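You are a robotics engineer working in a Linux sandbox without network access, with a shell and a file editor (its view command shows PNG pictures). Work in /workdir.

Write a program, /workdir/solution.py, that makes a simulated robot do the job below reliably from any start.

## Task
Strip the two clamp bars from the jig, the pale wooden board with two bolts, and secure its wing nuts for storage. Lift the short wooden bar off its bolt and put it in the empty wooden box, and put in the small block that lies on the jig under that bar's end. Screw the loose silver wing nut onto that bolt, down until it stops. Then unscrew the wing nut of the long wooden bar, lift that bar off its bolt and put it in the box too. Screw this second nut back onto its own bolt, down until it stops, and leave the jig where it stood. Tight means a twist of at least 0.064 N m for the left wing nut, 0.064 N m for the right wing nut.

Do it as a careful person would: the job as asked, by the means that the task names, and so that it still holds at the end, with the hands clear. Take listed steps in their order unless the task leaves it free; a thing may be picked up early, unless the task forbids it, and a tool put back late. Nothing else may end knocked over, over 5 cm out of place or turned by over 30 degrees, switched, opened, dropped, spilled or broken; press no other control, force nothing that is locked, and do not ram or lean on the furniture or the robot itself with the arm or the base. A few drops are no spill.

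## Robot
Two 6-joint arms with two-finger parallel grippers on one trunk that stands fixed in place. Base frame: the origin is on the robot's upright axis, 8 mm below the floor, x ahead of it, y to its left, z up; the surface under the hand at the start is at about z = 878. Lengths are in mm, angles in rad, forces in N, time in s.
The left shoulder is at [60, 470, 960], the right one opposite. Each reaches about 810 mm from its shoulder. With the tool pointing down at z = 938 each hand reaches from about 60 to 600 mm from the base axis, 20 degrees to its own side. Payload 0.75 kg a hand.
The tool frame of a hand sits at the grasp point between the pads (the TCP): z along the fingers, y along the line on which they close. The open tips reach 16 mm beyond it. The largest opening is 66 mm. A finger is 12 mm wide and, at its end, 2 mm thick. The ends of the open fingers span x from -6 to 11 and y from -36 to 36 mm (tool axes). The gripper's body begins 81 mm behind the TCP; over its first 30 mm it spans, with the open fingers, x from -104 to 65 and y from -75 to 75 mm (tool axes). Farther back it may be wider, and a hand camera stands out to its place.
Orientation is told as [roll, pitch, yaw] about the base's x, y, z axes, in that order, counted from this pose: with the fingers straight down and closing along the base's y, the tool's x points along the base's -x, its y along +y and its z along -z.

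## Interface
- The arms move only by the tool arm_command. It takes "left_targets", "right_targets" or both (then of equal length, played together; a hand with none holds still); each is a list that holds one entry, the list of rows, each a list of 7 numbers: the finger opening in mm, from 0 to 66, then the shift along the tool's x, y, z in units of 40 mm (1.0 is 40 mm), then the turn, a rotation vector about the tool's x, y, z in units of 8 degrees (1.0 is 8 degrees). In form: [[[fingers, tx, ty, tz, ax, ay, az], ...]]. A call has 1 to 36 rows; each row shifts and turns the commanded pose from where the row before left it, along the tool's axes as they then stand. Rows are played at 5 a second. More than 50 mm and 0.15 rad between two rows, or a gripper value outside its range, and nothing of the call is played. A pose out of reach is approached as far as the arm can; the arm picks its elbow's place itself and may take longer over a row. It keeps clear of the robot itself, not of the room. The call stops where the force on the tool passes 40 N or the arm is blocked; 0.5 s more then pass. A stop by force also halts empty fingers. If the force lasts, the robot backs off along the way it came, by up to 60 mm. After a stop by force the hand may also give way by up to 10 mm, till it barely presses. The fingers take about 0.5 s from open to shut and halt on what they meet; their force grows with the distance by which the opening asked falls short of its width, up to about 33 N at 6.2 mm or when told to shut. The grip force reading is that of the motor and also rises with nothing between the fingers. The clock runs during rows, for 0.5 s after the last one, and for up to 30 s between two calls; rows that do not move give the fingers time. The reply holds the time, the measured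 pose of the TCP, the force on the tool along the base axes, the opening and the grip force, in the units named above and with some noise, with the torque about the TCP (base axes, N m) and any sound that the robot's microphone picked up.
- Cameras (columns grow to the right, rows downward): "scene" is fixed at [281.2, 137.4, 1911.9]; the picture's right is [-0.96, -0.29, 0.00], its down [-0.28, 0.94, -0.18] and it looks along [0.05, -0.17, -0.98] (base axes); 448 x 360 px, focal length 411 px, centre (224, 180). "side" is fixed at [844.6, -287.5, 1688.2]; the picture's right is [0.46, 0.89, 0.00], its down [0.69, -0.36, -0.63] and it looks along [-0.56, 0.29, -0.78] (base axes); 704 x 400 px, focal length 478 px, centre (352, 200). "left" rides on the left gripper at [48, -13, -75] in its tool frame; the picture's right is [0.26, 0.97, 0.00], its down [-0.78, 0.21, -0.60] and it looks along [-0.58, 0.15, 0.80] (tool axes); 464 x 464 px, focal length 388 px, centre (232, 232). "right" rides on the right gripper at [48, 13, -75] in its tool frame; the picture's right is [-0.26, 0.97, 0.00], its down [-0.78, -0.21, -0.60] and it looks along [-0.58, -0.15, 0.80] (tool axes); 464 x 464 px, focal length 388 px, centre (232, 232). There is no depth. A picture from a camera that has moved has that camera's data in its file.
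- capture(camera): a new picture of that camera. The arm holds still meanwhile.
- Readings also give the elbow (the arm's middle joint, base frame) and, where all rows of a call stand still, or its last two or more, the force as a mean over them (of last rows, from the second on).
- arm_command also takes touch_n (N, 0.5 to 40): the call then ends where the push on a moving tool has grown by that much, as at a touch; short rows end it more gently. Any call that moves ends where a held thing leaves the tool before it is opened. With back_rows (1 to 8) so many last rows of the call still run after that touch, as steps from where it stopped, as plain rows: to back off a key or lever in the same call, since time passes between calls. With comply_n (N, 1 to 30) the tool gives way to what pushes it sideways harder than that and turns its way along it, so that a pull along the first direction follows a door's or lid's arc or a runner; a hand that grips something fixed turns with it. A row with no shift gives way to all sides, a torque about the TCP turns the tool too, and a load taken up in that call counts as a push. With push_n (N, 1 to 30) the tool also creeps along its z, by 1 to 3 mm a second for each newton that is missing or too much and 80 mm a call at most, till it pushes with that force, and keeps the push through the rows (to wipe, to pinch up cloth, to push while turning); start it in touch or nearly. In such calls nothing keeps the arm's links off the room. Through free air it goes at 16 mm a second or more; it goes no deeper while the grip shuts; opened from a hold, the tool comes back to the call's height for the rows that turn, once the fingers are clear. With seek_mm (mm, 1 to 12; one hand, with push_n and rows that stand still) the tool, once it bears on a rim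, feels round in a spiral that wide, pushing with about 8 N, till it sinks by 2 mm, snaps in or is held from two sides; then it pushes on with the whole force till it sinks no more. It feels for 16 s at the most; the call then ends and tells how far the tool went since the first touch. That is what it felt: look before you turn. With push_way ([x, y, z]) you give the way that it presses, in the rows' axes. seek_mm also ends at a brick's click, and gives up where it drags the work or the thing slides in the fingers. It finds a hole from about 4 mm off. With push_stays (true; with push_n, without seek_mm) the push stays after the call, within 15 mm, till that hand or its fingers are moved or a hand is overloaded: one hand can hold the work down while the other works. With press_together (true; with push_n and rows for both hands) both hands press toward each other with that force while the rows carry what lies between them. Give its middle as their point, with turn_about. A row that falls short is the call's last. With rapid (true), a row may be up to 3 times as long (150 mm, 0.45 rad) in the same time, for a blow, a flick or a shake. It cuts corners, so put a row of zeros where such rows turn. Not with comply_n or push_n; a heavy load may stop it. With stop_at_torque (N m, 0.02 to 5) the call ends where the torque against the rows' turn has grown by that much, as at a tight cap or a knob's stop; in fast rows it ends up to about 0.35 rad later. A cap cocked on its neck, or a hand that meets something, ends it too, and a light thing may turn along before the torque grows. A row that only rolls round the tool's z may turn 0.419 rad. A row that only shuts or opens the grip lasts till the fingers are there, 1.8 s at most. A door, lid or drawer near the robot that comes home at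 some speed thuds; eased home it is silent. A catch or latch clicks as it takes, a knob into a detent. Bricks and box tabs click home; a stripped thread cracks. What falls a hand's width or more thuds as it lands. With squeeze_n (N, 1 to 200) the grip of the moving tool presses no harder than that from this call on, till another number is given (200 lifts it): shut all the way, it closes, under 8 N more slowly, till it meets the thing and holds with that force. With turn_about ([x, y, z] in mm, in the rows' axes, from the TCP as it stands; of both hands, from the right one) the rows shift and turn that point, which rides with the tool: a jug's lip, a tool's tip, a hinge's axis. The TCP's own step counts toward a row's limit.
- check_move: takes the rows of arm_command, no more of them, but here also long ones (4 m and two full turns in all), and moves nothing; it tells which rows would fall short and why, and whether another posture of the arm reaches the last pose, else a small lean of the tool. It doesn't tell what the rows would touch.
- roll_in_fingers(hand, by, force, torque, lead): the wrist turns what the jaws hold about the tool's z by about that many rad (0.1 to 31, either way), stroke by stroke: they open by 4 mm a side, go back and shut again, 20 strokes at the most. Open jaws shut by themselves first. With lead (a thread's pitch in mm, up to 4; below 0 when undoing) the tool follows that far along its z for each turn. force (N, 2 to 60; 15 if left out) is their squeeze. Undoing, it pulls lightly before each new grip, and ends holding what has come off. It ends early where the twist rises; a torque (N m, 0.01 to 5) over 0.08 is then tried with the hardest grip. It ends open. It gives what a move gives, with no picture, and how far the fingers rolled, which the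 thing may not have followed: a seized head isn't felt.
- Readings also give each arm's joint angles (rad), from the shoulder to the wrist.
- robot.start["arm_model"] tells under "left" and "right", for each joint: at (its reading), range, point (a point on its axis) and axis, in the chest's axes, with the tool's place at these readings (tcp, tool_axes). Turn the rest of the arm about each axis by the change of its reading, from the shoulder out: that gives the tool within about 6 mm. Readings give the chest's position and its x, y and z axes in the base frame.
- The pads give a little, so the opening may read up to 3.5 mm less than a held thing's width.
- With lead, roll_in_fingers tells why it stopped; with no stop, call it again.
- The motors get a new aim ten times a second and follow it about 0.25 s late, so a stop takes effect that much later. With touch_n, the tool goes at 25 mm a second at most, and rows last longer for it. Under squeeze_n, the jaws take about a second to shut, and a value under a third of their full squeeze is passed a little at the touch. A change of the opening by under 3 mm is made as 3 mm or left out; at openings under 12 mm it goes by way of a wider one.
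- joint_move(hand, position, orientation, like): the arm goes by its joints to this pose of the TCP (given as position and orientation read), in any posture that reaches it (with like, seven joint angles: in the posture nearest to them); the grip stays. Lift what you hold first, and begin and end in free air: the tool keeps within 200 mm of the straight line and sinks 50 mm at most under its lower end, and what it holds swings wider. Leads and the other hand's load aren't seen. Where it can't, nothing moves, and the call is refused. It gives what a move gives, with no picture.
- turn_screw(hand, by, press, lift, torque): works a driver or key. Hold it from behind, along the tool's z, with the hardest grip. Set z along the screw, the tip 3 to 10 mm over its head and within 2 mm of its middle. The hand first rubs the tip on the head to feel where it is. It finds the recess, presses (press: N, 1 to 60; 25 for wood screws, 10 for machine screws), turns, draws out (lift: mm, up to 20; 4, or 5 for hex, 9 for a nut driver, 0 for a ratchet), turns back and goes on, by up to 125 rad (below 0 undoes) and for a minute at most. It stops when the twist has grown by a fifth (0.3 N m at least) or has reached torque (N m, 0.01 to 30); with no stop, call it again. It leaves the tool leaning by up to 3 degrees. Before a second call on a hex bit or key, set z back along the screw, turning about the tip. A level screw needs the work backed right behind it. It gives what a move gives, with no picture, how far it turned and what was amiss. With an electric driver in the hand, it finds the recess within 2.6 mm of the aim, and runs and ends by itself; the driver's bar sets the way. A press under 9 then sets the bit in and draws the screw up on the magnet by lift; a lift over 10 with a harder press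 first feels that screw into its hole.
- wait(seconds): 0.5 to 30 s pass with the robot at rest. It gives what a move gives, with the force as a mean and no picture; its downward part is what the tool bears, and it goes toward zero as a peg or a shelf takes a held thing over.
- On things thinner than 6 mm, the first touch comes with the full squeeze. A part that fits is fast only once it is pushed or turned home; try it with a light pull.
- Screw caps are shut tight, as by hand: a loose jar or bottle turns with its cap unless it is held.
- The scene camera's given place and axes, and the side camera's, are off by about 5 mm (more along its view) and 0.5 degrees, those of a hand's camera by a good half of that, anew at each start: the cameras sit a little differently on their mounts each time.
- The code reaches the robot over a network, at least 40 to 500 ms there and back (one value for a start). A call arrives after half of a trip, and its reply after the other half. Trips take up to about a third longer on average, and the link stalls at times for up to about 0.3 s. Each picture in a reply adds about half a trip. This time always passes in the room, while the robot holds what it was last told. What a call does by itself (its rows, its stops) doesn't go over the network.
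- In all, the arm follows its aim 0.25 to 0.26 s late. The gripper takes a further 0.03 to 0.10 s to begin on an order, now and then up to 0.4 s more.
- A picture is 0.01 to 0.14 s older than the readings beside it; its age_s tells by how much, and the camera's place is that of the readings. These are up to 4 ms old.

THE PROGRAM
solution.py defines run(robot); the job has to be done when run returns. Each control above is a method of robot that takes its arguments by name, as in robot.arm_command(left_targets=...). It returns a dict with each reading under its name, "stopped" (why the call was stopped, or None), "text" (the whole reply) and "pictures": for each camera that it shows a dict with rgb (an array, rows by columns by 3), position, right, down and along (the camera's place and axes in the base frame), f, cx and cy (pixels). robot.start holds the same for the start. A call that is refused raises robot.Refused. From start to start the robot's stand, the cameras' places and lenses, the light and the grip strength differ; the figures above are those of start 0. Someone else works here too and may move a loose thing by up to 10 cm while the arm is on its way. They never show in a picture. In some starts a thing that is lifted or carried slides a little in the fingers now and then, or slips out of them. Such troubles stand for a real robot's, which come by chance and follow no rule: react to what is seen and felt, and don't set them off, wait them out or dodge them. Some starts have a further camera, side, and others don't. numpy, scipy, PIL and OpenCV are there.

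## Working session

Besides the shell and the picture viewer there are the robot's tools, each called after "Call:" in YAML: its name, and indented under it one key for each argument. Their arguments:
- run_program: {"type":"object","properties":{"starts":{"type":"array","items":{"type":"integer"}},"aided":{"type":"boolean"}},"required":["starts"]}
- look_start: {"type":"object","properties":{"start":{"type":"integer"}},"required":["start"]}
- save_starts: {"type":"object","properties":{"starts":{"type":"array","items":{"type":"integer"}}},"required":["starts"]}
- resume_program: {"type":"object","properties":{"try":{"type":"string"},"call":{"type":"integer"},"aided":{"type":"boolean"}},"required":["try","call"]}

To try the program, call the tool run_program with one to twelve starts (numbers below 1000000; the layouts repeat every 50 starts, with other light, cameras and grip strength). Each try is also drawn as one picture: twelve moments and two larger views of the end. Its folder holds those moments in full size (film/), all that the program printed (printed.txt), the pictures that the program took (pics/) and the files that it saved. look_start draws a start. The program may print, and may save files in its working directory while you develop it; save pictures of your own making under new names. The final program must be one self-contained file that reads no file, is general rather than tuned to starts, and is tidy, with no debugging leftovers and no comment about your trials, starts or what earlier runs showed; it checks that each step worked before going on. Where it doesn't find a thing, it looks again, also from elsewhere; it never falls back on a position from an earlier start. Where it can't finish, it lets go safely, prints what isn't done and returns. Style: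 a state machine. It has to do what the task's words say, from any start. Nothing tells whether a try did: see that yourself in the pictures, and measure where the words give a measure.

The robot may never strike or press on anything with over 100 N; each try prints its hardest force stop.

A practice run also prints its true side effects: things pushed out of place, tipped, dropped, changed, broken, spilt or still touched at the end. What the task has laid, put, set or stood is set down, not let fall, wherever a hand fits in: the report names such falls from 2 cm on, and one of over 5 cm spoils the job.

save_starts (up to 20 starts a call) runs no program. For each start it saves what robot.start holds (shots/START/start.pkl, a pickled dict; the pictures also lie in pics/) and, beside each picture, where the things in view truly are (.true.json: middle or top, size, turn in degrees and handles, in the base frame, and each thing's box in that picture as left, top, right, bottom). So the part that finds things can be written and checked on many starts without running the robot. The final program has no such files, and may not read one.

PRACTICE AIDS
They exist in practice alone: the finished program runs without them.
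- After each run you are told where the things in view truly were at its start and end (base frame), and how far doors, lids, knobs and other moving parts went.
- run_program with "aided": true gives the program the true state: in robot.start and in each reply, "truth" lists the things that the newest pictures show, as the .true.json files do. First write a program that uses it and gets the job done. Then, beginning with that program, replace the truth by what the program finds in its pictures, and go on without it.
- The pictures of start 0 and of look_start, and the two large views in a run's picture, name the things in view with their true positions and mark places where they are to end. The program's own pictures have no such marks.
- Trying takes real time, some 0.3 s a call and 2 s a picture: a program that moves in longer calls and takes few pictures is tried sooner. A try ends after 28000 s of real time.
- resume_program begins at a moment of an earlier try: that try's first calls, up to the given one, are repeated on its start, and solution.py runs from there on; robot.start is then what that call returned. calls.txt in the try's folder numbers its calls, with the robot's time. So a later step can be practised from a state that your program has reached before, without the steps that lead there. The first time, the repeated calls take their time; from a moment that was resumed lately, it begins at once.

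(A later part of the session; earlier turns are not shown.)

```bash
cd /workdir && cat src/d_arm.py src/e_bench.py
```

```text
# ---------------------------------------------------------------- arms

JOINTS = [0, 1, 3, 4, 5, 6]
TOOL_DOWN = np.diag([-1.0, 1.0, -1.0])
WRIST = np.array([0.0, 0.0, -200.0])        # the wrist's centre in the tool's frame
EASY_REACH, FULL_REACH = 580.0, 597.0       # from the shoulder to the wrist's centre
ROLL_LIMIT = 2.9
OPEN = 66.0
ROW_SHIFT, ROW_TURN, ROWS_PER_CALL = 40.0, np.radians(8), 36
FRICTION = np.array([0.002, 0.019, 0.005, 0, 0, 0])     # how far a joint's aim must lead it before it moves


class Setback(Exception):
    """A step did not work out; the state machine decides how to go on."""


class Missing(Setback):
    """A thing is not where it was thought to be, and has to be looked for."""

    def __init__(self, thing, message):
        super().__init__(message)
        self.thing = thing


class Chain:
    """The kinematics of one arm."""

    def __init__(self, model, chest):
        self.rest = np.array(model["at"])[JOINTS]
        self.points = np.array(model["point"])[JOINTS] + chest
        self.axes = unit(np.array(model["axis"])[JOINTS])
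        self.tool = pose(np.array(model["tcp"]) + chest,
                         Rotation.from_matrix(np.array(model["tool_axes"]).T).as_matrix())

    def forward(self, joints):
        """The tool's pose, and how it moves with each joint."""
        link, points, axes = np.eye(4), [], []
        for point, axis, rotation in zip(self.points, self.axes, turn(self.axes * (joints - self.rest)[:, None])):
            points.append(apply(link, point))
            axes.append(link[:3, :3] @ axis)
            link = link @ pose(point - rotation @ point, rotation)
        tool = link @ self.tool
        return tool, np.vstack([np.cross(axes, tool[:3, 3] - points).T, np.transpose(axes)])

    def solve(self, target, joints):
        """The joint angles near the given ones that bring the tool closest to the target."""
        joints = np.array(joints, float)
        for _ in range(40):
            tool, slopes = self.forward(joints)
            change = np.linalg.solve(slopes, step_between(tool, target))
            joints += change * min(1.0, 0.3 / max(abs(change).max(), 1e-9))
            joints[2] = max(joints[2], 0.3)
            if abs(change).max() < 1e-5:
                break
        return joints


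class Arm:
    """Moves one hand to true poses, in spite of its readings' errors and its joints' friction."""

    def __init__(self, robot, side):
        start = robot.start
        self.robot, self.side = robot, side
        self.mirror = 1 if side == "left" else -1
        self.chain = Chain(start["arm_model"][side], np.array(start["chest position"]))
        self.errors = np.zeros(9)           # of the six joint readings, and of the arm's place
        self.read(start)
        self.aim_axes = self.reading[:3, :3]
        self.slack = np.zeros(6)            # where each joint's aim stands within its friction, -1 to 1
        self.asked_opening = OPEN
        self.told_mount = inverse(self.reading) @ Picture(start["pictures"][side]).camera
        self.mount = camera_mount(side)
        self.mount_spread = np.diag([3.0, 3.0, 3.0, 0.004, 0.004, 0.004]) ** 2
        spread = np.diag(np.r_[np.radians([1.5, 1.0, 1.0, 3.5, 3.0, 2.5]), 10, 10, 10]) ** 2
        tip = np.c_[self.chain.forward(self.joints)[1][:3], np.zeros((3, 3))]
        self.error_spread = np.linalg.inv(np.linalg.inv(spread) + tip.T @ tip / 8.0 ** 2)

    def read(self, reply):
        self.reading = pose(reply[self.side + "_position"],
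                            Rotation.from_euler("xyz", reply[self.side + "_orientation"]).as_matrix() @ TOOL_DOWN)
        self.joints = self.chain.solve(self.reading, np.array(reply[self.side + "_joint angles"])[JOINTS])
        self.force = np.array(reply[self.side + "_wrist_force"])
        self.twist = np.array(reply[self.side + "_moment"]) @ self.reading[:3, 2]
        self.opening = reply[self.side + "_opening"]
        self.reply = reply

    def tool_at(self, joints):
        return pose(self.errors[6:]) @ self.chain.forward(joints + self.errors[:6])[0]

    @property
    def tool(self):
        return self.tool_at(self.joints)

    @property
    def shoulder(self):
        return self.chain.points[1] + self.errors[6:]

    @property
    def spin(self):
        """How far the last joint has turned the tool clockwise."""
        return -self.mirror * self.joints[5]

    def stretch(self, tools):
        return np.linalg.norm(tools[..., :3, 3] + tools[..., :3, :3] @ WRIST - self.shoulder, axis=-1)

    def outward(self, point):
        return unit((point - self.shoulder) * (1, 1, 0))

    def roll_for(self, tools):
        """About where the last joint stands for these poses of the tool."""
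        outward = self.outward(tools[..., :3, 3] + tools[..., :3, :3] @ WRIST)
        across = np.cross(UP, outward)
        angle = np.arctan2(-(tools[..., :3, 0] * across).sum(-1), (tools[..., :3, 1] * across).sum(-1))
        return wrap(self.mirror * angle - self.errors[5])

    def joints_for(self, target):
        outward = self.outward(apply(target, WRIST))
        guess = np.array([-self.mirror * np.arctan2(outward[1], outward[0]), 0.4, 1.1, 0, 1.5, self.roll_for(target)])
        joints = self.chain.solve(pose(-self.errors[6:]) @ target, guess + self.errors[:6]) - self.errors[:6]
        joints[5] = np.clip(wrap(joints[5]), -ROLL_LIMIT, ROLL_LIMIT)
        return joints

    def upright(self, point, spin=0.0, axis=UP):
        """The tool's pose at a point, pointing against an axis, with about this spin."""
        across = unit(np.cross(axis, self.outward(point)))
        level = pose(point, np.column_stack([np.cross(axis, across), across, -axis]))
        return level @ flat_pose(0, 0, 0, spin - self.mirror * self.errors[5])

    def leaned(self, tool, pivot=None, reach=EASY_REACH):
        """The pose, leaned toward the shoulder about a point by as much as the arm's reach asks."""
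        pivot = tool[:3, 3] if pivot is None else pivot
        axis = np.cross(self.outward(pivot), UP)
        for angle in np.radians(np.arange(0, 60, 0.5)):
            result = pose(pivot, turn(axis * angle)) @ pose(-pivot) @ tool
            if self.stretch(result) <= reach:
                break
        return result

    def send(self, rows, **options):
        """Plays rows of (opening, shift, turn), in mm and rad. Tells why they were stopped, if they were."""
        for first in range(0, len(rows), ROWS_PER_CALL):
            part = np.array(rows[first:first + ROWS_PER_CALL], float)
            scaled = part / np.r_[1, [ROW_SHIFT] * 3, [ROW_TURN] * 3]
            self.read(self.robot.arm_command(**{self.side + "_targets": [scaled.tolist()]}, **options))
            self.asked_opening = part[-1, 0]
            for row in part:
                self.aim_axes = self.aim_axes @ turn(row[4:])
            if self.reply["stopped"] or "out of reach" in self.reply["text"]:
                self.aim_axes = self.reading[:3, :3]
                self.slack[:] = 0
                return self.reply["stopped"] or "out of reach"
        return None

    def follow(self, path, opening=None, rest=1, **options):
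        """Leads the joints along a path, each ahead by its friction."""
        opening = self.asked_opening if opening is None else opening
        start, slack, last, aims = self.joints, self.slack.copy(), self.joints, []
        for joints in path:
            wanted = np.where(abs(joints - last) > 1e-4, np.sign(joints - last), slack)
            if abs(wanted - slack)[1] > 0.5:
                aims.append(last + (wanted - self.slack) * FRICTION)
            slack, last = wanted, joints
            aims.append(joints + (slack - self.slack) * FRICTION)
        lag = self.aim_axes @ self.reading[:3, :3].T
        rows, before = [], self.chain.forward(start)[0]
        for aim in aims:
            after = self.chain.forward(aim)[0]
            rows.append([opening, *((lag @ before[:3, :3]).T @ (after - before)[:3, 3]),
                         *turn_vector(before[:3, :3].T @ after[:3, :3])])
            before = after
        stopped = self.send(rows + [[opening] + [0] * 6] * rest, **options)
        if not stopped:
            moved = self.joints - start
            stuck = self.slack + (aims[-1] - self.joints) / np.maximum(FRICTION, 1e-3)
            self.slack = np.where(abs(moved) > 0.02, slack, np.clip(stuck, -1, 1))
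        return stopped

    def path(self, start, goal, pace, rate=0.12):
        """Joint angles that take the wrist along a straight line, by at most pace mm and rate rad a step."""
        before, after = (self.chain.forward(joints)[0] for joints in (start, goal))
        first, last = apply(before, WRIST), apply(after, WRIST)
        swing = abs(goal - start)
        shift = max(np.linalg.norm(last - first), np.linalg.norm((after - before)[:3, 3]))
        angle = np.hypot(swing[5] + swing[0], 1.2 * np.linalg.norm((after - before)[:3, 2]))
        count = int(max(shift / pace, angle / rate)) + 1
        path = []
        for share in np.arange(1, count + 1) / count:
            joints = start + share * (goal - start)
            tool = self.chain.forward(joints)[0]
            tool[:3, 3] += first + share * (last - first) - apply(tool, WRIST)
            path.append(self.chain.solve(tool, joints))
        return path

    def move(self, target, opening=None, pace=35.0, **options):
        """Goes straight to a true pose."""
        return self.follow(self.path(self.joints, self.joints_for(target), pace), opening, **options)

    def lower(self, target, sideways=0.8):
        """Comes down the last stretch to a pose, and corrects what the fingertips are still off by."""
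        for _ in range(3):
            if self.move(target, pace=8.0) or (self.tool - target)[2, 3] < 1.5:
                break
        self.ease()
        tip = apply(target, UP * FINGERTIP)
        for _ in range(2):
            if np.hypot(*apply(inverse(self.tool), tip)[:2]) > sideways:
                self.trim(tip, FINGERTIP)

    def ease(self):
        """Takes back most of the lead that the shoulder's aim has, so that the hand does not creep on."""
        change = np.zeros(6)
        change[1] = -0.6 * self.slack[1] * FRICTION[1]
        step = inverse(self.chain.forward(self.joints)[0]) @ self.chain.forward(self.joints + change)[0]
        self.send([[self.asked_opening, *step[:3, 3], *turn_vector(step[:3, :3])]])
        self.slack[1] *= 0.4

    def settle(self, target, sideways=0.8, lengthways=1.5, tries=6):
        """Corrects the tool's pose until it is within these distances of the target."""
        for attempt in range(tries + 1):
            miss = step_between(self.tool, target)
            local = miss[:3] @ target[:3, :3]
            if np.hypot(*local[:2]) < sideways and abs(local[2]) < lengthways and np.linalg.norm(miss[3:]) < 0.03:
                return True
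            if attempt == tries:
                return False
            slopes = self.chain.forward(self.joints + self.errors[:6])[1]
            change = np.linalg.solve(slopes, miss)
            if np.linalg.norm(miss[:3]) > 8 or np.linalg.norm(miss[3:]) > 0.022:
                self.move(target, pace=15.0)
                continue
            weights = np.array([1, 1, 1, 40, 40, 100.0])
            free = [0, 2, 3, 4, 5]
            change[:] = 0
            change[free] = np.linalg.lstsq(slopes[:, free] * weights[:, None], miss * weights, rcond=None)[0]
            self.follow([self.joints + change])

    def trim(self, point, reach):
        """Brings the tool's axis onto a point that lies this far beyond the TCP, by the joints that do not stick."""
        tool = self.tool
        slopes = self.chain.forward(self.joints + self.errors[:6])[1][:, [0, 3, 4]]
        shifts = tool[:3, :2].T @ (slopes[:3] + np.cross(slopes[3:].T, tool[:3, 2] * reach).T)
        miss = apply(inverse(tool), point)[:2]
        change = np.zeros(6)
        change[[0, 3, 4]] = np.linalg.lstsq(np.vstack([shifts, 30 * slopes[3:]]), np.r_[miss, 0, 0, 0], rcond=None)[0]
        self.follow([self.joints + change], rest=0)

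    def dip_row(self, depth, opening):
        """A row that moves the aim along the tool's axis by the elbow alone, which sticks less than the shoulder."""
        tool, slopes = self.chain.forward(self.joints)
        change = np.zeros(6)
        change[2:] = np.linalg.solve(np.vstack([tool[:3, 2] @ slopes[:3, 2:], slopes[3:, 2:]]), [depth, 0, 0, 0])
        return [opening, *(tool[:3, :3].T @ slopes[:3] @ change), 0, 0, 0]

    def roll_rows(self, angle, opening, advance=0.0, rate=0.41):
        """Rows that turn the tool about its own axis; above 0 is clockwise as seen from behind it."""
        count = int(abs(angle) / rate) + 1
        return [[opening, 0, 0, advance / count, 0, 0, angle / count]] * count

    def grip(self, opening, squeeze=200.0):
        self.send([[opening] + [0] * 6] * 2, squeeze_n=squeeze)

    def look(self):
        """A picture from this hand, with the camera at its true pose and the fingers masked."""
        picture = Picture(self.robot.capture(camera=self.side)["pictures"][self.side])
        self.reading = picture.camera @ inverse(self.told_mount)
        self.joints = self.chain.solve(self.reading, self.joints)
        return self.place_camera(picture)

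    def place_camera(self, picture):
        picture.camera = self.tool @ self.mount
        picture.covered[:] = 0
        for body in finger_bodies(self.opening):
            picture.cover(apply(self.tool, body))
        return picture

    def calibrate_mount(self, picture):
        """Finds how the camera sits on the hand, from the fingers that it shows."""
        picture.covered[:] = 0
        tool = self.tool
        lever = doubt_about(tool, np.ones(3), np.ones(3), pose(picture.camera[:3, 3], tool[:3, :3]))
        fit = Fit(picture, finger_edges(self.opening), tool, lever @ np.linalg.cholesky(self.mount_spread), 0.04)
        fit.search((5, 3, 2, 1), 600).polish()
        if fit.support > 0.5:
            self.mount = inverse(fit.pose) @ picture.camera
            spread = np.linalg.solve(lever, np.linalg.solve(lever, fit.spread).T)
            self.mount_spread = spread + np.diag([0.2, 0.2, 0.2, 5e-4, 5e-4, 5e-4]) ** 2
        self.place_camera(picture)
        return fit.support > 0.5

    def calibrate_joints(self, picture, solids, landmark):
        """Finds the errors of the joint readings, from a thing whose pose is taken as known."""
        def effect():
            lever = doubt_about(landmark, np.ones(3), np.ones(3), pose(self.tool[:3, 3]))
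            return -lever @ np.c_[self.chain.forward(self.joints + self.errors[:6])[1], np.eye(6)[:, :3]]

        noise = np.diag([1.0, 1.0, 1.0, 0.003, 0.003, 0.004]) ** 2
        doubt = np.linalg.cholesky(effect() @ self.error_spread @ effect().T + 4 * noise)
        fit = Fit(picture, solids, landmark, doubt, 0.08).search((12, 8, 5, 3, 2, 1), 2000).polish()
        if fit.support < 0.5 or fit.seen < 0.3:
            return False
        seen, prior = inverse(picture.camera) @ fit.pose, self.errors
        for _ in range(3):
            slopes = effect()
            gain = self.error_spread @ slopes.T @ np.linalg.inv(slopes @ self.error_spread @ slopes.T + noise + fit.spread)
            miss = step_between(landmark, self.tool @ self.mount @ seen)
            self.errors = prior + gain @ (miss + slopes @ (self.errors - prior))
        self.error_spread = self.error_spread - gain @ slopes @ self.error_spread
        self.place_camera(picture)
        return True

    def facing(self, point, distance, axes):
        """A pose with about these axes, from which the camera has a point in the clear part of its picture."""
        sight = apply(self.mount, distance * unit(np.array([0.0, -0.28, 1.0])))
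        return self.leaned(pose(point, axes) @ pose(-sight), point)

    def view_pose(self, point, distance, bearing=None):
        """A pose for looking down at a point, along a bearing or else away from the shoulder."""
        if bearing is None:
            return self.facing(point, distance, self.upright(point)[:3, :3])
        ahead = TOOL_DOWN @ self.mount[:3, 2]
        return self.facing(point, distance, turn(UP * (bearing - np.arctan2(ahead[1], ahead[0]))) @ TOOL_DOWN)

    @property
    def parked(self):
        return self.upright(self.shoulder + (220, -self.mirror * 110, 150))

# ---------------------------------------------------------------- what lies where

class Thing:
    """A loose part, and what is known of where it is."""

    def __init__(self, name, faces, home_bolt=None):
        self.name, self.faces, self.home_bolt = name, faces, home_bolt
        self.is_nut = faces is NUT_FACES
        self.contrast = 0.05 if self.is_nut else 0.02
        self.pose = None
        self.bolt = None            # the bolt that it is on
        self.held = None            # its pose in the tool's frame while a hand holds it
        self.missing = False        # whether it has to be looked for
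        self.lay(0)

    def lay(self, face):
        """Takes it to rest on this one of its faces."""
        self.face, (self.size, self.solids) = face, self.faces[face]
        self.corners = cuboid((0, 0, self.size[2] / 2), self.size)
        spans = [np.linspace(-length / 2, length / 2, int(length / 9) + 2) for length in self.size[:2]]
        self.underside = np.array([(x, y, 0) for x in spans[0] for y in spans[1]])

    @property
    def middle(self):
        return apply(self.pose, UP * self.size[2] / 2)


class Bench:
    """The table, the jig, the box and the parts, as the pictures have shown them."""

    def __init__(self):
        self.table = self.home = self.jig = self.box = None
        self.box_from_above = None      # the box's pose as the scene camera has it
        self.short_bar = Thing("short bar", slab_faces(SHORT_BAR_SIZE), "right")
        self.long_bar = Thing("long bar", slab_faces(LONG_BAR_SIZE), "left")
        self.block = Thing("block", slab_faces(BLOCK_SIZE))
        self.nuts = {side: Thing(side + " wing nut", NUT_FACES, side) for side in BOLTS}
        self.things = [self.short_bar, self.long_bar, self.block, *self.nuts.values()]

    def bolt(self, side, height=0.0):
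        return self.jig @ pose(BOLTS[side] + UP * height)

    def height(self, thing):
        return apply(inverse(self.jig), thing.pose[:3, 3])[2]

    def over_board(self, points, margin=0.0):
        return (abs(apply(inverse(self.jig), points))[..., :2] < BOARD_SIZE[:2] / 2 - margin).all(-1)

    def over_box(self, points, margin=0.0):
        return (abs(apply(inverse(self.box), points))[..., :2] < BOX_SIZE[:2] / 2 - margin).all(-1)

    def lying(self, but=None):
        return [thing for thing in self.things if thing is not but and thing.pose is not None and thing.held is None]

    def screens(self, but=None):
        """The parts that may hide something from a camera."""
        return [(thing.pose, thing.solids) for thing in self.things if thing is not but and thing.pose is not None]

    def alone(self, picture, thing):
        """The picture with all other parts masked."""
        return picture.without([apply(other.pose, other.corners) for other in self.lying(thing)])

    def ground(self, points):
        """The height of the table, the board or the box's floor under points."""
        normal, origin = self.jig[:3, 2], self.jig[:3, 3]
        board = origin[2] - (points[..., :2] - origin[:2]) @ normal[:2] / normal[2]
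        level = np.where(self.over_board(points, -3), board, self.table[2, 3])
        return level if self.box is None else np.where(self.over_box(points), self.box[2, 3] + BOX_FLOOR, level)

    def headroom(self, points):
        return (points[..., 2] - self.ground(points)).min(-1)

    def room(self, points, but=None):
        """How near a set of points comes to the bolts, the box's walls and the parts that lie about."""
        bodies = [(self.jig, bolt.corners) for bolt in BOLT_SHAPES.values()]
        bodies += [(thing.pose, thing.corners) for thing in self.lying(but)]
        bodies += [(self.box, wall.corners) for wall in BOX_SHAPE if self.box is not None]
        return np.min([gap(points, *body) for body in bodies], axis=0)

    def resting(self, places, yaw):
        """The poses of a thing that lies at each of these places."""
        poses = np.where(self.over_board(places)[:, None, None], self.jig, self.table) @ flat_pose(0, 0, 0, yaw)
        poses[:, :3, 3] = np.c_[places[:, :2], self.ground(places)]
        return poses

    def on_table(self, jig):
        """The jig's pose with the height and slope at which it rests."""
        return flat_pose(jig[0, 3], jig[1, 3], self.table[2, 3], heading(jig)) @ BOARD_ON_TABLE

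    def place_jig(self, jig):
        for thing in self.lying():
            if self.over_board(thing.pose[:3, 3]):
                thing.pose = jig @ inverse(self.jig) @ thing.pose
        self.jig = jig

    def find_board(self, picture, table_height):
        """Looks for the board anywhere before the robot."""
        candidates = grid(pose((0, 0, table_height)), np.arange(220, 720, 12.0), np.arange(-200, 420, 12.0),
                          np.arange(-0.63, 0.64, 0.07), base=BOARD_ON_TABLE)
        fits = sweep(picture, [BOARD], candidates, (8, 8, 8), (0.01, 0.01, 0.04), 0.08, 3, keep=3)
        return fits[0].pose if fits and fits[0].merit > 0.3 else None

    def see_jig(self, picture, side, reach=0.0, through=None):
        """Finds the jig near where it was, or with one bolt through a point."""
        top = self.on_table(self.jig) @ pose(BOLTS[side] + UP * BOLT_HEIGHT)
        if through is not None:
            top = top @ pose(apply(inverse(top), through) * (1, 1, 0))
        steps, fits = np.arange(-reach, reach + 0.1, 3.0), []
        for swing, enough in (0.3, 0.6), (1.8, 0.42 if reach < 10 else 0.55):
            candidates = grid(pose(top[:3, 3]), steps, steps, np.arange(-swing, swing + 0.01, 0.03),
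                              base=pose(rotation=top[:3, :3]))
            fits += sweep(picture, JIG_FROM_BOLT[side], candidates, (1.5, 1.5, 0.7), (0.003, 0.003, 0.02), 0.05, 3,
                          self.screens(), keep=2 if swing < 1 else 5)
            best = max(fits, key=lambda fit: fit.merit, default=None)
            if best and best.support > enough:
                self.place_jig(best.pose @ pose(-BOLTS[side] - UP * BOLT_HEIGHT))
                return True
        return False

    def jig_stays(self, picture, side):
        """Tells whether the jig still rests on the table."""
        guess = self.bolt(side, BOLT_HEIGHT + 4)
        fit = Fit(picture, JIG_FROM_BOLT[side], guess, doubt_about(guess, (2, 2, 6), (0.02, 0.02, 0.03)), 0.05,
                  self.screens()).search().polish()
        return fit.support > 0.45 and (fit.pose - guess)[2, 3] < 1

    def see_nut_on_bolt(self, picture, nut, doubt=1.0):
        """Finds a nut whose height is known within the doubt, and with it the jig."""
        side, height, steps = nut.bolt, self.height(nut), np.arange(-9, 9.1, 1.5)
        bolt = BOLT_SHAPES[side]
        candidates = grid(self.bolt(side, height), steps, steps, np.arange(0, np.pi, 0.15))
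        fits = sweep(picture, NUT_SHAPE + [bolt.shifted(-BOLTS[side] - UP * height)], candidates, (1.2, 1.2, doubt),
                     (0.005, 0.005, 0.08), nut.contrast, 3, keep=2, spacing=3)
        if not fits or not self.see_jig(picture, side, through=fits[0].pose[:3, 3]):
            return False
        return self.see_nut_along(picture, nut, np.arange(-2 * doubt, 2 * doubt + 0.1, 1.0) + height)

    def see_nut_along(self, picture, nut, heights):
        """Finds how high a nut is on its bolt, and how it is turned."""
        candidates = grid(self.bolt(nut.bolt), [0], [0], np.arange(0, np.pi, 0.12), heights)
        fits = sweep(picture, NUT_SHAPE, candidates, (0.4, 0.4, 1.0), (0.004, 0.004, 0.07), nut.contrast, 2,
                     [(self.jig, [BOLT_SHAPES[nut.bolt]])], keep=4, spacing=3)
        best = max(fits, key=lambda fit: fit.merit * fit.length, default=None)
        if best is None or best.merit < 0.25:
            return False
        nut.pose = best.pose
        return True

    def find_box(self, picture):
        """Looks for the box anywhere around the jig."""
        candidates = grid(self.table, np.arange(-150, 250, 10.0), np.arange(-520, 520, 10.0), np.arange(-1.57, 1.57, 0.07))
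        candidates = [poses[~self.over_board(poses[:, :3, 3], -50)] for poses in candidates]
        fits = sweep(picture, BOX_SHAPE, candidates, (6, 6, 4), (0.005, 0.005, 0.04), 0.06, 3, keep=4)
        return [fit.pose for fit in fits]

    def box_near(self, picture, guess, reach):
        steps, twist = np.arange(-reach, reach + 0.1, 5.0), min(0.006 * reach, 0.7)
        candidates = grid(flat_pose(*guess[:2, 3], self.table[2, 3], heading(guess)), steps, steps,
                          np.arange(-twist, twist + 0.01, 0.04))
        return sweep(picture, BOX_SHAPE, candidates, (3, 3, 3), (0.01, 0.01, 0.025), 0.06, 5, keep=5)

    def place_box(self, box):
        for thing in self.lying():
            if self.box is not None and self.over_box(thing.middle):
                thing.pose = box @ inverse(self.box) @ thing.pose
        self.box = box

    def see_box(self, picture, guess, reach):
        """Finds the box within reach of a guess. The less the reach, the less of the box need be in view."""
        fits = self.box_near(picture, guess, reach)
        if not fits or fits[0].support < 0.45 or fits[0].seen < min(reach / 100, 0.3):
            return False
        self.place_box(fits[0].pose)
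        return True

    def box_moved(self, overview):
        """Follows the box in a picture of the scene camera. Tells whether it has moved."""
        before, after = (self.box_near(overview, self.box_from_above, reach) for reach in (0, 110))
        if not before or not after or after[0].merit < max(before[0].merit + 0.06, 0.2):
            return False
        step = step_between(self.box_from_above, after[0].pose) * (1, 1, 0, 0, 0, 1)
        self.box_from_above = after[0].pose
        self.place_box(nudged(self.box, step))
        return True

    def in_box(self, thing):
        corners = apply(thing.pose, thing.corners)
        return self.over_box(corners).all() and corners[:, 2].max() < self.box[2, 3] + BOX_SIZE[2]

    def accept(self, thing, fits):
        if not fits or fits[0].merit < (0.3 if thing.is_nut else 0.15) or fits[0].support < 0.45 or fits[0].seen < 0.4:
            return False
        thing.pose = fits[0].pose
        return True

    def see_on_bolt(self, picture, thing):
        """Finds a nut anywhere along its bolt, or a bar on it, turned any way, flat or propped up."""
        thing.bolt, foot = thing.home_bolt, self.bolt(thing.home_bolt)
        thing.lay(0)
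        if thing.is_nut:
            found = self.see_nut_along(picture, thing, np.arange(THREAD_END - 4, THREAD_TOP + 2, 1.0))
        else:
            candidates = [grid(foot @ flat_pose(0, 0, 0, yaw), [-4, 0, 4], [0], [0], [0, 5, 10, 15])[0]
                          for yaw in np.arange(0, np.pi, 0.03)]
            fits = sweep(self.alone(picture, thing), thing.solids, candidates, (2, 0.6, 2), (0.04, 0.06, 0.02),
                         thing.contrast, 3, [(self.jig, JIG_SHAPE[1:])])
            found = self.accept(thing, [fit for fit in fits if abs(apply(inverse(fit.pose), foot[:3, 3])[1]) < 5])
        if not found:
            thing.bolt = None
        return found

    def see_again(self, picture, thing):
        """Finds a thing close to where it was last seen."""
        steps = np.arange(-10, 10.1, 2.0)
        candidates = grid(pose(thing.pose[:3, 3]), steps, steps, np.arange(-0.2, 0.21, 0.04),
                          base=pose(rotation=thing.pose[:3, :3]))
        return self.accept(thing, sweep(self.alone(picture, thing), thing.solids, candidates, (1.5, 1.5, 1.0),
                                        (0.015, 0.015, 0.03), thing.contrast, 3, [(self.jig, JIG_SHAPE[1:])], keep=3, spacing=3))

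    def see_lying(self, picture, thing, centre):
        """Finds a thing that lies anywhere around a place, on any of its faces."""
        step = 3.0 if thing.is_nut else 4.0
        places = grid(pose(centre), *[np.arange(-120, 120.1, step)] * 2, [0])[0][:, :3, 3]
        places[:, 2] = self.ground(places)
        picture, found = self.alone(picture, thing), []
        for face, (size, solids) in enumerate(thing.faces):
            yaws = np.arange(0, 2 * np.pi if thing.is_nut and face else np.pi, min(0.2, 8 / size[0]))
            fits = sweep(picture, solids, [self.resting(places, yaw) for yaw in yaws], (2.5, 2.5, 1.5),
                         (0.015, 0.015, min(0.1, 4 / size[0])), thing.contrast, 3, keep=8, spacing=3)
            found += [(fit.merit - 0.04 * face, face, fit) for fit in fits[:1]]
        _, face, fit = max(found, key=lambda entry: entry[0], default=(0, 0, None))
        thing.lay(face)
        return bool(found) and self.accept(thing, [fit])

    def see_held(self, picture, thing, tool):
        """Finds how a thing sits in the hand."""
        guess = tool @ thing.held
        doubt = doubt_about(guess, (2.5, 0.5, 2.5), (0.02, 0.08, 0.04), tool @ pose(UP * 10))
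        fit = Fit(picture, thing.solids, guess, doubt, thing.contrast, spacing=3).search().polish()
        if fit.support < 0.4:
            return False
        thing.pose, thing.held = fit.pose, inverse(tool) @ fit.pose
        return True
```

```bash
cd /workdir && cat src/f_move.py
```

```text
# ---------------------------------------------------------------- choosing grips

LEANS = np.arange(-40, 41, 5.0)     # degrees about the line on which the fingers close
TIP_GAP = 3.5                       # how far the fingertips stay above a thing's underside
PLAY, LEAST_PLAY = 16.0, 8.0        # how much wider than a thing the fingers open, to take it and to let it go
LANE = flat_pose(-8, 18, BOX_FLOOR, np.radians(75))     # the part of the box that is kept free for the long bar
NEVER = np.inf


def crowding(room):
    return np.where(room < 2, NEVER, 3 * np.maximum(12 - room, 0) ** 2 - 0.2 * np.minimum(room, 40))


class Grip:
    """One way to hold a thing: across one of its level axes, with the hand leaned about that axis.

    tool is the hand's pose in the thing's frame. For a toppled nut the fingertips go right down to the ground.
    """

    def __init__(self, thing, axis, sign, lean):
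        self.thing, self.width, self.lean = thing, thing.size[axis], lean
        self.cost = lean ** 2 / 5
        closing = sign * np.eye(3)[axis]
        along = turn(closing * np.radians(lean)) @ -UP
        tool = pose(rotation=np.column_stack([np.cross(closing, along), closing, along])) @ pose(-UP * (FINGERTIP - 4))
        lowest = min(apply(tool, hand_points(0)[:8]), key=lambda point: point[2])
        if thing.is_nut and thing.face:
            self.tool = pose(-lowest * (0, 1, 1)) @ tool
        else:
            self.tool = raised(tool, TIP_GAP + thing.is_nut - lowest[2])

    def costs(self, bench, arm, places, rise=20.0, play=PLAY):
        """How awkward it is for an arm to hold the thing so at each of these poses, and to rise from there."""
        tools = places @ self.tool
        able = (arm.stretch(raised(tools, rise)) < EASY_REACH + 5) & (abs(arm.roll_for(tools)) < ROLL_LIMIT - 0.5)
        costs = np.full(len(tools), NEVER)
        if able.any():
            points = apply(tools[able], hand_points(self.width + play))
            costs[able] = np.where(bench.headroom(points) < -2, NEVER, self.cost + arm.roll_for(tools[able]) ** 2
                                   + crowding(bench.room(points, self.thing)))
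        return costs


def grips_for(thing):
    axes = [0] if thing.is_nut else [axis for axis in (0, 1) if thing.size[axis] + PLAY < OPEN]
    return sorted((Grip(thing, axis, sign, lean) for axis in axes for sign in (-1, 1) for lean in LEANS),
                  key=lambda grip: grip.cost)


def best_grips(bench, arm, offers, places):
    """For each pose the least cost and the grip for it, out of offers of grips with a cost of their own."""
    best, chosen = np.full(len(places), NEVER), np.full(len(places), None)
    for grip, extra in offers.items():
        unsettled = np.flatnonzero(best > grip.cost + extra)
        costs = grip.costs(bench, arm, places[unsettled]) + extra
        better = costs < best[unsettled]
        best[unsettled[better]], chosen[unsettled[better]] = costs[better], grip
    return best, chosen


def free_places(bench, thing):
    """Poses on the board where a thing can be set down for a while, and how cramped each is."""
    margin = 20 + thing.size[0] / 20
    xs, ys = (np.linspace(margin - half, half - margin, int(half / 7)) for half in BOARD_SIZE[:2] / 2)
    places = np.concatenate(grid(bench.jig, xs, ys, np.radians(np.arange(0, 360, 15))))
    costs = crowding(bench.room(apply(places, thing.underside), thing) - 4)
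    return places[costs < NEVER], costs[costs < NEVER]


def box_places(bench, thing):
    """Poses for a thing in the box, on its floor or else on what lies there, and how cramped each is."""
    lane, layers = bench.box @ LANE, (0.0, BLOCK_SIZE[2])
    if thing is bench.long_bar:
        steps = np.arange(-8, 8.1, 4.0)
        places = grid(lane, steps, steps, np.radians([-8, 0, 8, 172, 180, 188]), layers)
    else:
        step, twist = (14.0, 45) if thing is bench.block else (5.0, 15)
        places = grid(raised(bench.box, BOX_FLOOR), np.arange(-35, 35.1, step), np.arange(-70, 70.1, 14.0),
                      np.radians(np.arange(0, 360, twist)))
    places = np.concatenate(places)
    points = apply(places, thing.underside + UP * 6)
    room = bench.room(points, thing)
    if thing is not bench.long_bar:
        room = np.minimum(room, gap(points, lane, bench.long_bar.corners))
    costs = crowding(np.minimum(room, 12)) + 600 * (places[:, 2, 3] > lane[2, 3] + 7)
    return places[costs < NEVER], costs[costs < NEVER]


# ---------------------------------------------------------------- fetching and carrying

CLEARANCE = 16.0
NEAR_VIEW, SEARCH_VIEW = 175.0, 250.0


class Porter:
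    """Finds, picks up, carries and sets down the loose things, with one hand at a time."""

    def __init__(self, robot, bench):
        self.robot, self.bench = robot, bench
        self.arms = [Arm(robot, "left"), Arm(robot, "right")]
        self.arm = self.load = None

    def use(self, arm):
        """Parks the hand that was at work, to make way for this one."""
        if self.arm not in (arm, None):
            self.travel(self.arm.parked)
        self.arm = arm

    def lift_needed(self, tools):
        """How much higher than these poses the hand and its load are clear of everything."""
        points = hand_points(self.arm.opening)
        if self.load:
            points = np.vstack([points, apply(self.load.held, self.load.underside)])
        points = apply(np.array(tools), points).reshape(-1, 3)
        lift = max(0.0, CLEARANCE - self.bench.headroom(points))
        while self.bench.room(points + UP * lift) < CLEARANCE:
            lift += 4.0
        return lift

    def go(self, target, **options):
        stopped = self.arm.move(self.arm.leaned(target, reach=EASY_REACH + 10), **options)
        self.check_load()
        if stopped and "reach" not in stopped and "left the tool" not in stopped:
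            raise Setback(f"the {self.arm.side} hand was {stopped}")

    def travel(self, target):
        """Rises as far as needed, and crosses over to a pose or to the first clear place above it."""
        arm, start = self.arm, self.arm.tool
        target = raised(target, self.lift_needed([target]))
        path = [start] + [arm.tool_at(joints) for joints in arm.path(arm.joints, arm.joints_for(target), 15.0)]
        low = [tool[2, 3] + lift for tool in path for lift in [self.lift_needed([tool])] if lift > 0]
        level = max(low, default=-np.inf)
        if level > start[2, 3]:
            self.go(raised(start, level - start[2, 3] + 3), pace=20.0)
        self.go(raised(target, max(level - target[2, 3], 0)))
        if level > target[2, 3] + 5:
            self.go(target)

    def view(self, point, distance, bearing=None):
        self.travel(self.arm.view_pose(point, distance, bearing))
        if self.arm.opening < OPEN - 4:
            self.arm.grip(OPEN)
        return self.arm.look()

    def overview(self, camera="scene"):
        return Picture(self.robot.capture(camera=camera)["pictures"][camera])

    def nearest_arm(self, point):
        return min(self.arms, key=lambda arm: np.linalg.norm(point - arm.shoulder) - 120 * (arm is self.arm))

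    def find(self, thing, centre):
        """Looks for a loose thing at a place, and then from places farther and farther around it."""
        centre = np.r_[centre[:2], self.bench.ground(centre)]
        spots = [centre + self.bench.table[:3, :3] @ (x, y, 0) for x in (0, -110, 110) for y in (0, -110, 110, -220, 220)]
        for spot in sorted(spots, key=lambda spot: np.linalg.norm(spot - centre) + 0.6 * np.linalg.norm(spot[:2])):
            self.use(self.nearest_arm(spot))
            if self.bench.see_lying(self.view(spot, SEARCH_VIEW), thing, spot):
                if self.bench.see_again(self.view(thing.middle, NEAR_VIEW + thing.size[0] / 3), thing):
                    return
        thing.pose = None
        raise Setback(f"the {thing.name} is nowhere to be seen")

    def check_load(self):
        load = self.load
        if load:
            load.pose = self.arm.tool @ load.held
            if self.arm.opening < 9 or "left the tool" in (self.arm.reply["stopped"] or ""):
                self.arm.grip(0)
                if self.arm.opening < 9:
                    self.load = load.held = None
                    self.arm.grip(30)
                    raise Missing(load, f"the {load.name} slipped out of the hand")

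    def pick(self, arm, grip):
        thing, bench = grip.thing, self.bench
        self.use(arm)
        self.travel(arm.facing(thing.middle, NEAR_VIEW + thing.size[0] / 3, (thing.pose @ grip.tool)[:3, :3]))
        if arm.opening < OPEN - 4:
            arm.grip(OPEN)
        if not bench.see_again(arm.look(), thing):
            raise Missing(thing, f"the {thing.name} is no longer where it was")
        arm.grip(grip.width + PLAY)
        self.travel(raised(thing.pose @ grip.tool, 30))
        close = raised(thing.pose @ grip.tool, thing.size[2] + 3)
        arm.move(close, pace=15.0)
        arm.settle(close, 2.0, 4.0, 3)
        if not bench.see_again(arm.look(), thing) and thing.is_nut:
            raise Missing(thing, f"the {thing.name} is no longer where it was")
        arm.lower(thing.pose @ grip.tool)
        arm.grip(0)
        if not -4 < arm.opening - grip.width < 2:
            arm.grip(grip.width + PLAY)
            raise Missing(thing, f"the fingers did not close on the {thing.name}")
        self.load, thing.held = thing, inverse(arm.tool) @ thing.pose
        thing.held[1, 3] = 0
        if thing.bolt:
            way = bench.jig[:3, 2] * (BOLT_HEIGHT + 12 - bench.height(thing))
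            self.go(pose(way) @ arm.tool, pace=5.0)
            thing.bolt = None

    def put(self, place, play=PLAY):
        """Sets the load down at a pose, and lets go of it."""
        arm, thing = self.arm, self.load
        self.travel(raised(place @ inverse(thing.held), 25))
        self.bench.see_held(arm.look(), thing, arm.tool)
        target = place @ inverse(thing.held)
        self.go(raised(target, 18), pace=15.0)
        arm.settle(raised(target, 18), 2.0, 5.0, 3)
        self.check_load()
        arm.lower(target, 3.0)
        self.check_load()
        if (arm.tool - target)[2, 3] > 17:
            raise Setback(f"something is in the way of the {thing.name}")
        self.release(play)

    def release(self, play):
        self.arm.grip(min(self.arm.opening + play, OPEN))
        self.load.held = self.load = None

    def set_aside(self):
        """Sets the load down on a roomy part of the board that is easy to reach."""
        arm, thing = self.arm, self.load
        places = free_places(self.bench, thing)[0]
        tools = places @ inverse(thing.held)
        room = self.bench.room(apply(tools, hand_points(OPEN)[::3]), thing)
        rim = (BOARD_SIZE[:2] / 2 - abs(apply(inverse(self.bench.jig), places[:, :3, 3])[:, :2])).min(1)
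        costs = (np.linalg.norm((tools - arm.tool)[:, :3, 3], axis=1) + 30 * abs(arm.roll_for(tools))
                 - 5 * np.minimum(room, 35) - 3 * np.minimum(rim, 50) + 10 * np.maximum(arm.stretch(tools) - EASY_REACH + 15, 0))
        self.put(places[np.argmin(costs)])

    def take(self, thing, wanted):
        """Gets a thing into a hand, by way of the other hand where need be.

        wanted(arm, grip) tells the cost of going on with that grip.
        """
        bench, rise = self.bench, 60.0 if thing.bolt else 20.0
        for _ in range(3):
            grips = grips_for(thing)
            here = {arm: {grip: grip.costs(bench, arm, thing.pose[None], rise)[0] for grip in grips} for arm in self.arms}
            there = {arm: {grip: wanted(arm, grip) for grip in grips} for arm in self.arms}
            plans = [(here[arm][grip] + there[arm][grip], arm, grip, None) for arm in self.arms for grip in grips]
            if min(plan[0] for plan in plans) > 300:
                places, cramped = free_places(bench, thing)
                onward = np.min([best_grips(bench, arm, there[arm], places)[0] for arm in self.arms], axis=0)
                onward += cramped + 300 + np.linalg.norm(places[:, :3, 3] - thing.middle, axis=1) / 50
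                places, onward = places[onward < NEVER], onward[onward < NEVER]
                for arm in self.arms if len(places) else []:
                    costs, chosen = best_grips(bench, arm, here[arm], places)
                    best = np.argmin(costs + onward)
                    plans.append((costs[best] + onward[best], arm, chosen[best], places[best]))
            cost, arm, grip, place = min(plans, key=lambda plan: plan[0])
            if cost == NEVER:
                raise Missing(thing, f"no hand can get hold of the {thing.name}")
            self.pick(arm, grip)
            if place is None:
                return grip
            self.put(place)
            rise = 20.0
        raise Setback(f"the {thing.name} does not come within reach")

    def stow(self, thing):
        """Puts a thing in the box."""
        bench = self.bench

        def best_place(arm, grip, places, cramped):
            costs = grip.costs(bench, arm, places, 60.0, LEAST_PLAY) + cramped
            return (costs.min(), places[np.argmin(costs)]) if len(places) else (NEVER, None)

        choice = box_places(bench, thing)
        grip = self.take(thing, lambda arm, grip: best_place(arm, grip, *choice)[0] / 2)
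        slot = inverse(bench.box) @ best_place(self.arm, grip, *choice)[1]
        for _ in range(2):
            self.travel(raised(bench.box @ slot @ grip.tool, 2 * BOX_SIZE[2]))
            if not bench.box_moved(self.overview()):
                break
        if self.arm.stretch(bench.box @ slot @ grip.tool) > FULL_REACH:
            raise Setback("the box has been moved out of this hand's reach")
        bench.see_box(self.arm.look().without([apply(thing.pose, thing.corners)]), bench.box, 15)
        self.put(bench.box @ slot, LEAST_PLAY)
        place, picture = thing.pose, self.view(thing.middle, SEARCH_VIEW, heading(bench.box) + np.pi / 2)
        bench.see_box(picture, bench.box, 20)
        thing.pose = place
        bench.see_again(picture, thing)
        if not bench.in_box(thing):
            raise Missing(thing, f"the {thing.name} does not lie in the box")

    def stand_up(self, nut):
        """Takes a toppled nut with the hand leaned one way, and lets it settle with the hand leaned the other."""
        bench, rim = self.bench, apply(TOPPLED, (0, NUT_SIZE[1] / 2, 1))
        places, cramped = free_places(bench, nut)
        roomy = bench.over_board(places[:, :3, 3], 45)
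        places = places[roomy] @ pose(rim + UP, turn([np.radians(72), 0, 0])) @ pose(-rim)

        def costs(arm, grip):
            return grip.costs(bench, arm, places) + cramped[roomy] if grip.tool[1, 2] < -0.4 else np.array([NEVER])

        grip = self.take(nut, lambda arm, grip: costs(arm, grip).min())
        self.put(places[np.argmin(costs(self.arm, grip))])
        self.find(nut, nut.middle)
        if nut.face:
            raise Setback(f"the {nut.name} fell back on its side")

    def drag_jig(self, side, shift):
        """Pinches the top of a bolt and drags the jig by it."""
        bench, shift = self.bench, shift * (1, 1, 0)
        pinch = bench.bolt(side, BOLT_HEIGHT - (8 if bench.nuts[side].bolt else 13))
        ends = [pinch[:3, 3], pinch[:3, 3] + shift]
        arm = min(self.arms, key=lambda arm: np.linalg.norm(ends - arm.shoulder, axis=1).max())
        self.use(arm)
        far = max(ends, key=lambda end: np.linalg.norm(end - arm.shoulder))
        tool = arm.leaned(arm.upright(far) @ pose((-3, 0, -FINGERTIP)), far, EASY_REACH - 15)
        hold = inverse(bench.jig) @ pose(ends[0] - far) @ tool
        self.travel(raised(bench.jig @ hold, 30))
        arm.grip(44)
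        if not bench.see_jig(arm.look(), side, 9.0):
            raise Setback(f"the {side} bolt is not where it should be")
        arm.settle(raised(bench.jig @ hold, 12), 2.0, 4.0, 3)
        arm.lower(bench.jig @ hold)
        arm.grip(0)
        if 2 < arm.opening < 9:
            target = pose(shift) @ arm.tool
            arm.move(target, pace=4.0)
            arm.settle(target, 2.0, 5.0, 2)
            bench.place_jig(pose(shift) @ bench.jig)
        arm.grip(44)

    def swing_jig(self, angle):
        """Turns the jig about its right end, by pushing its left end along with the shut fingers."""
        bench, arm, way = self.bench, self.arms[0], np.sign(angle)
        pivot, edge = apply(bench.jig, [(0, -150, 0), (way * BOARD_SIZE[0] / 2, 140, -BOARD_SIZE[2] + 2 - 3 * (way > 0))])
        push = -way * unit(bench.jig[:3, 0] * (1, 1, 0))
        self.use(arm)
        start, end = (arm.leaned(pose(tip, turn(UP * heading(bench.jig)) @ TOOL_DOWN) @ pose((-3, 0, -FINGERTIP)), tip,
                                 EASY_REACH - 15)
                      for tip in (edge - 22 * push, edge + (290 * abs(angle) - 6) * push))
        self.travel(raised(start, 30))
        arm.grip(0)
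        arm.settle(raised(start, 15), 3.0, 5.0, 2)
        arm.lower(start, 3.0)
        arm.move(end, pace=4.0)
        arm.move(pose(10 * (UP - push)) @ arm.tool, pace=8.0)
        bench.place_jig(pose(pivot, turn(UP * angle)) @ pose(-pivot) @ bench.jig)
```

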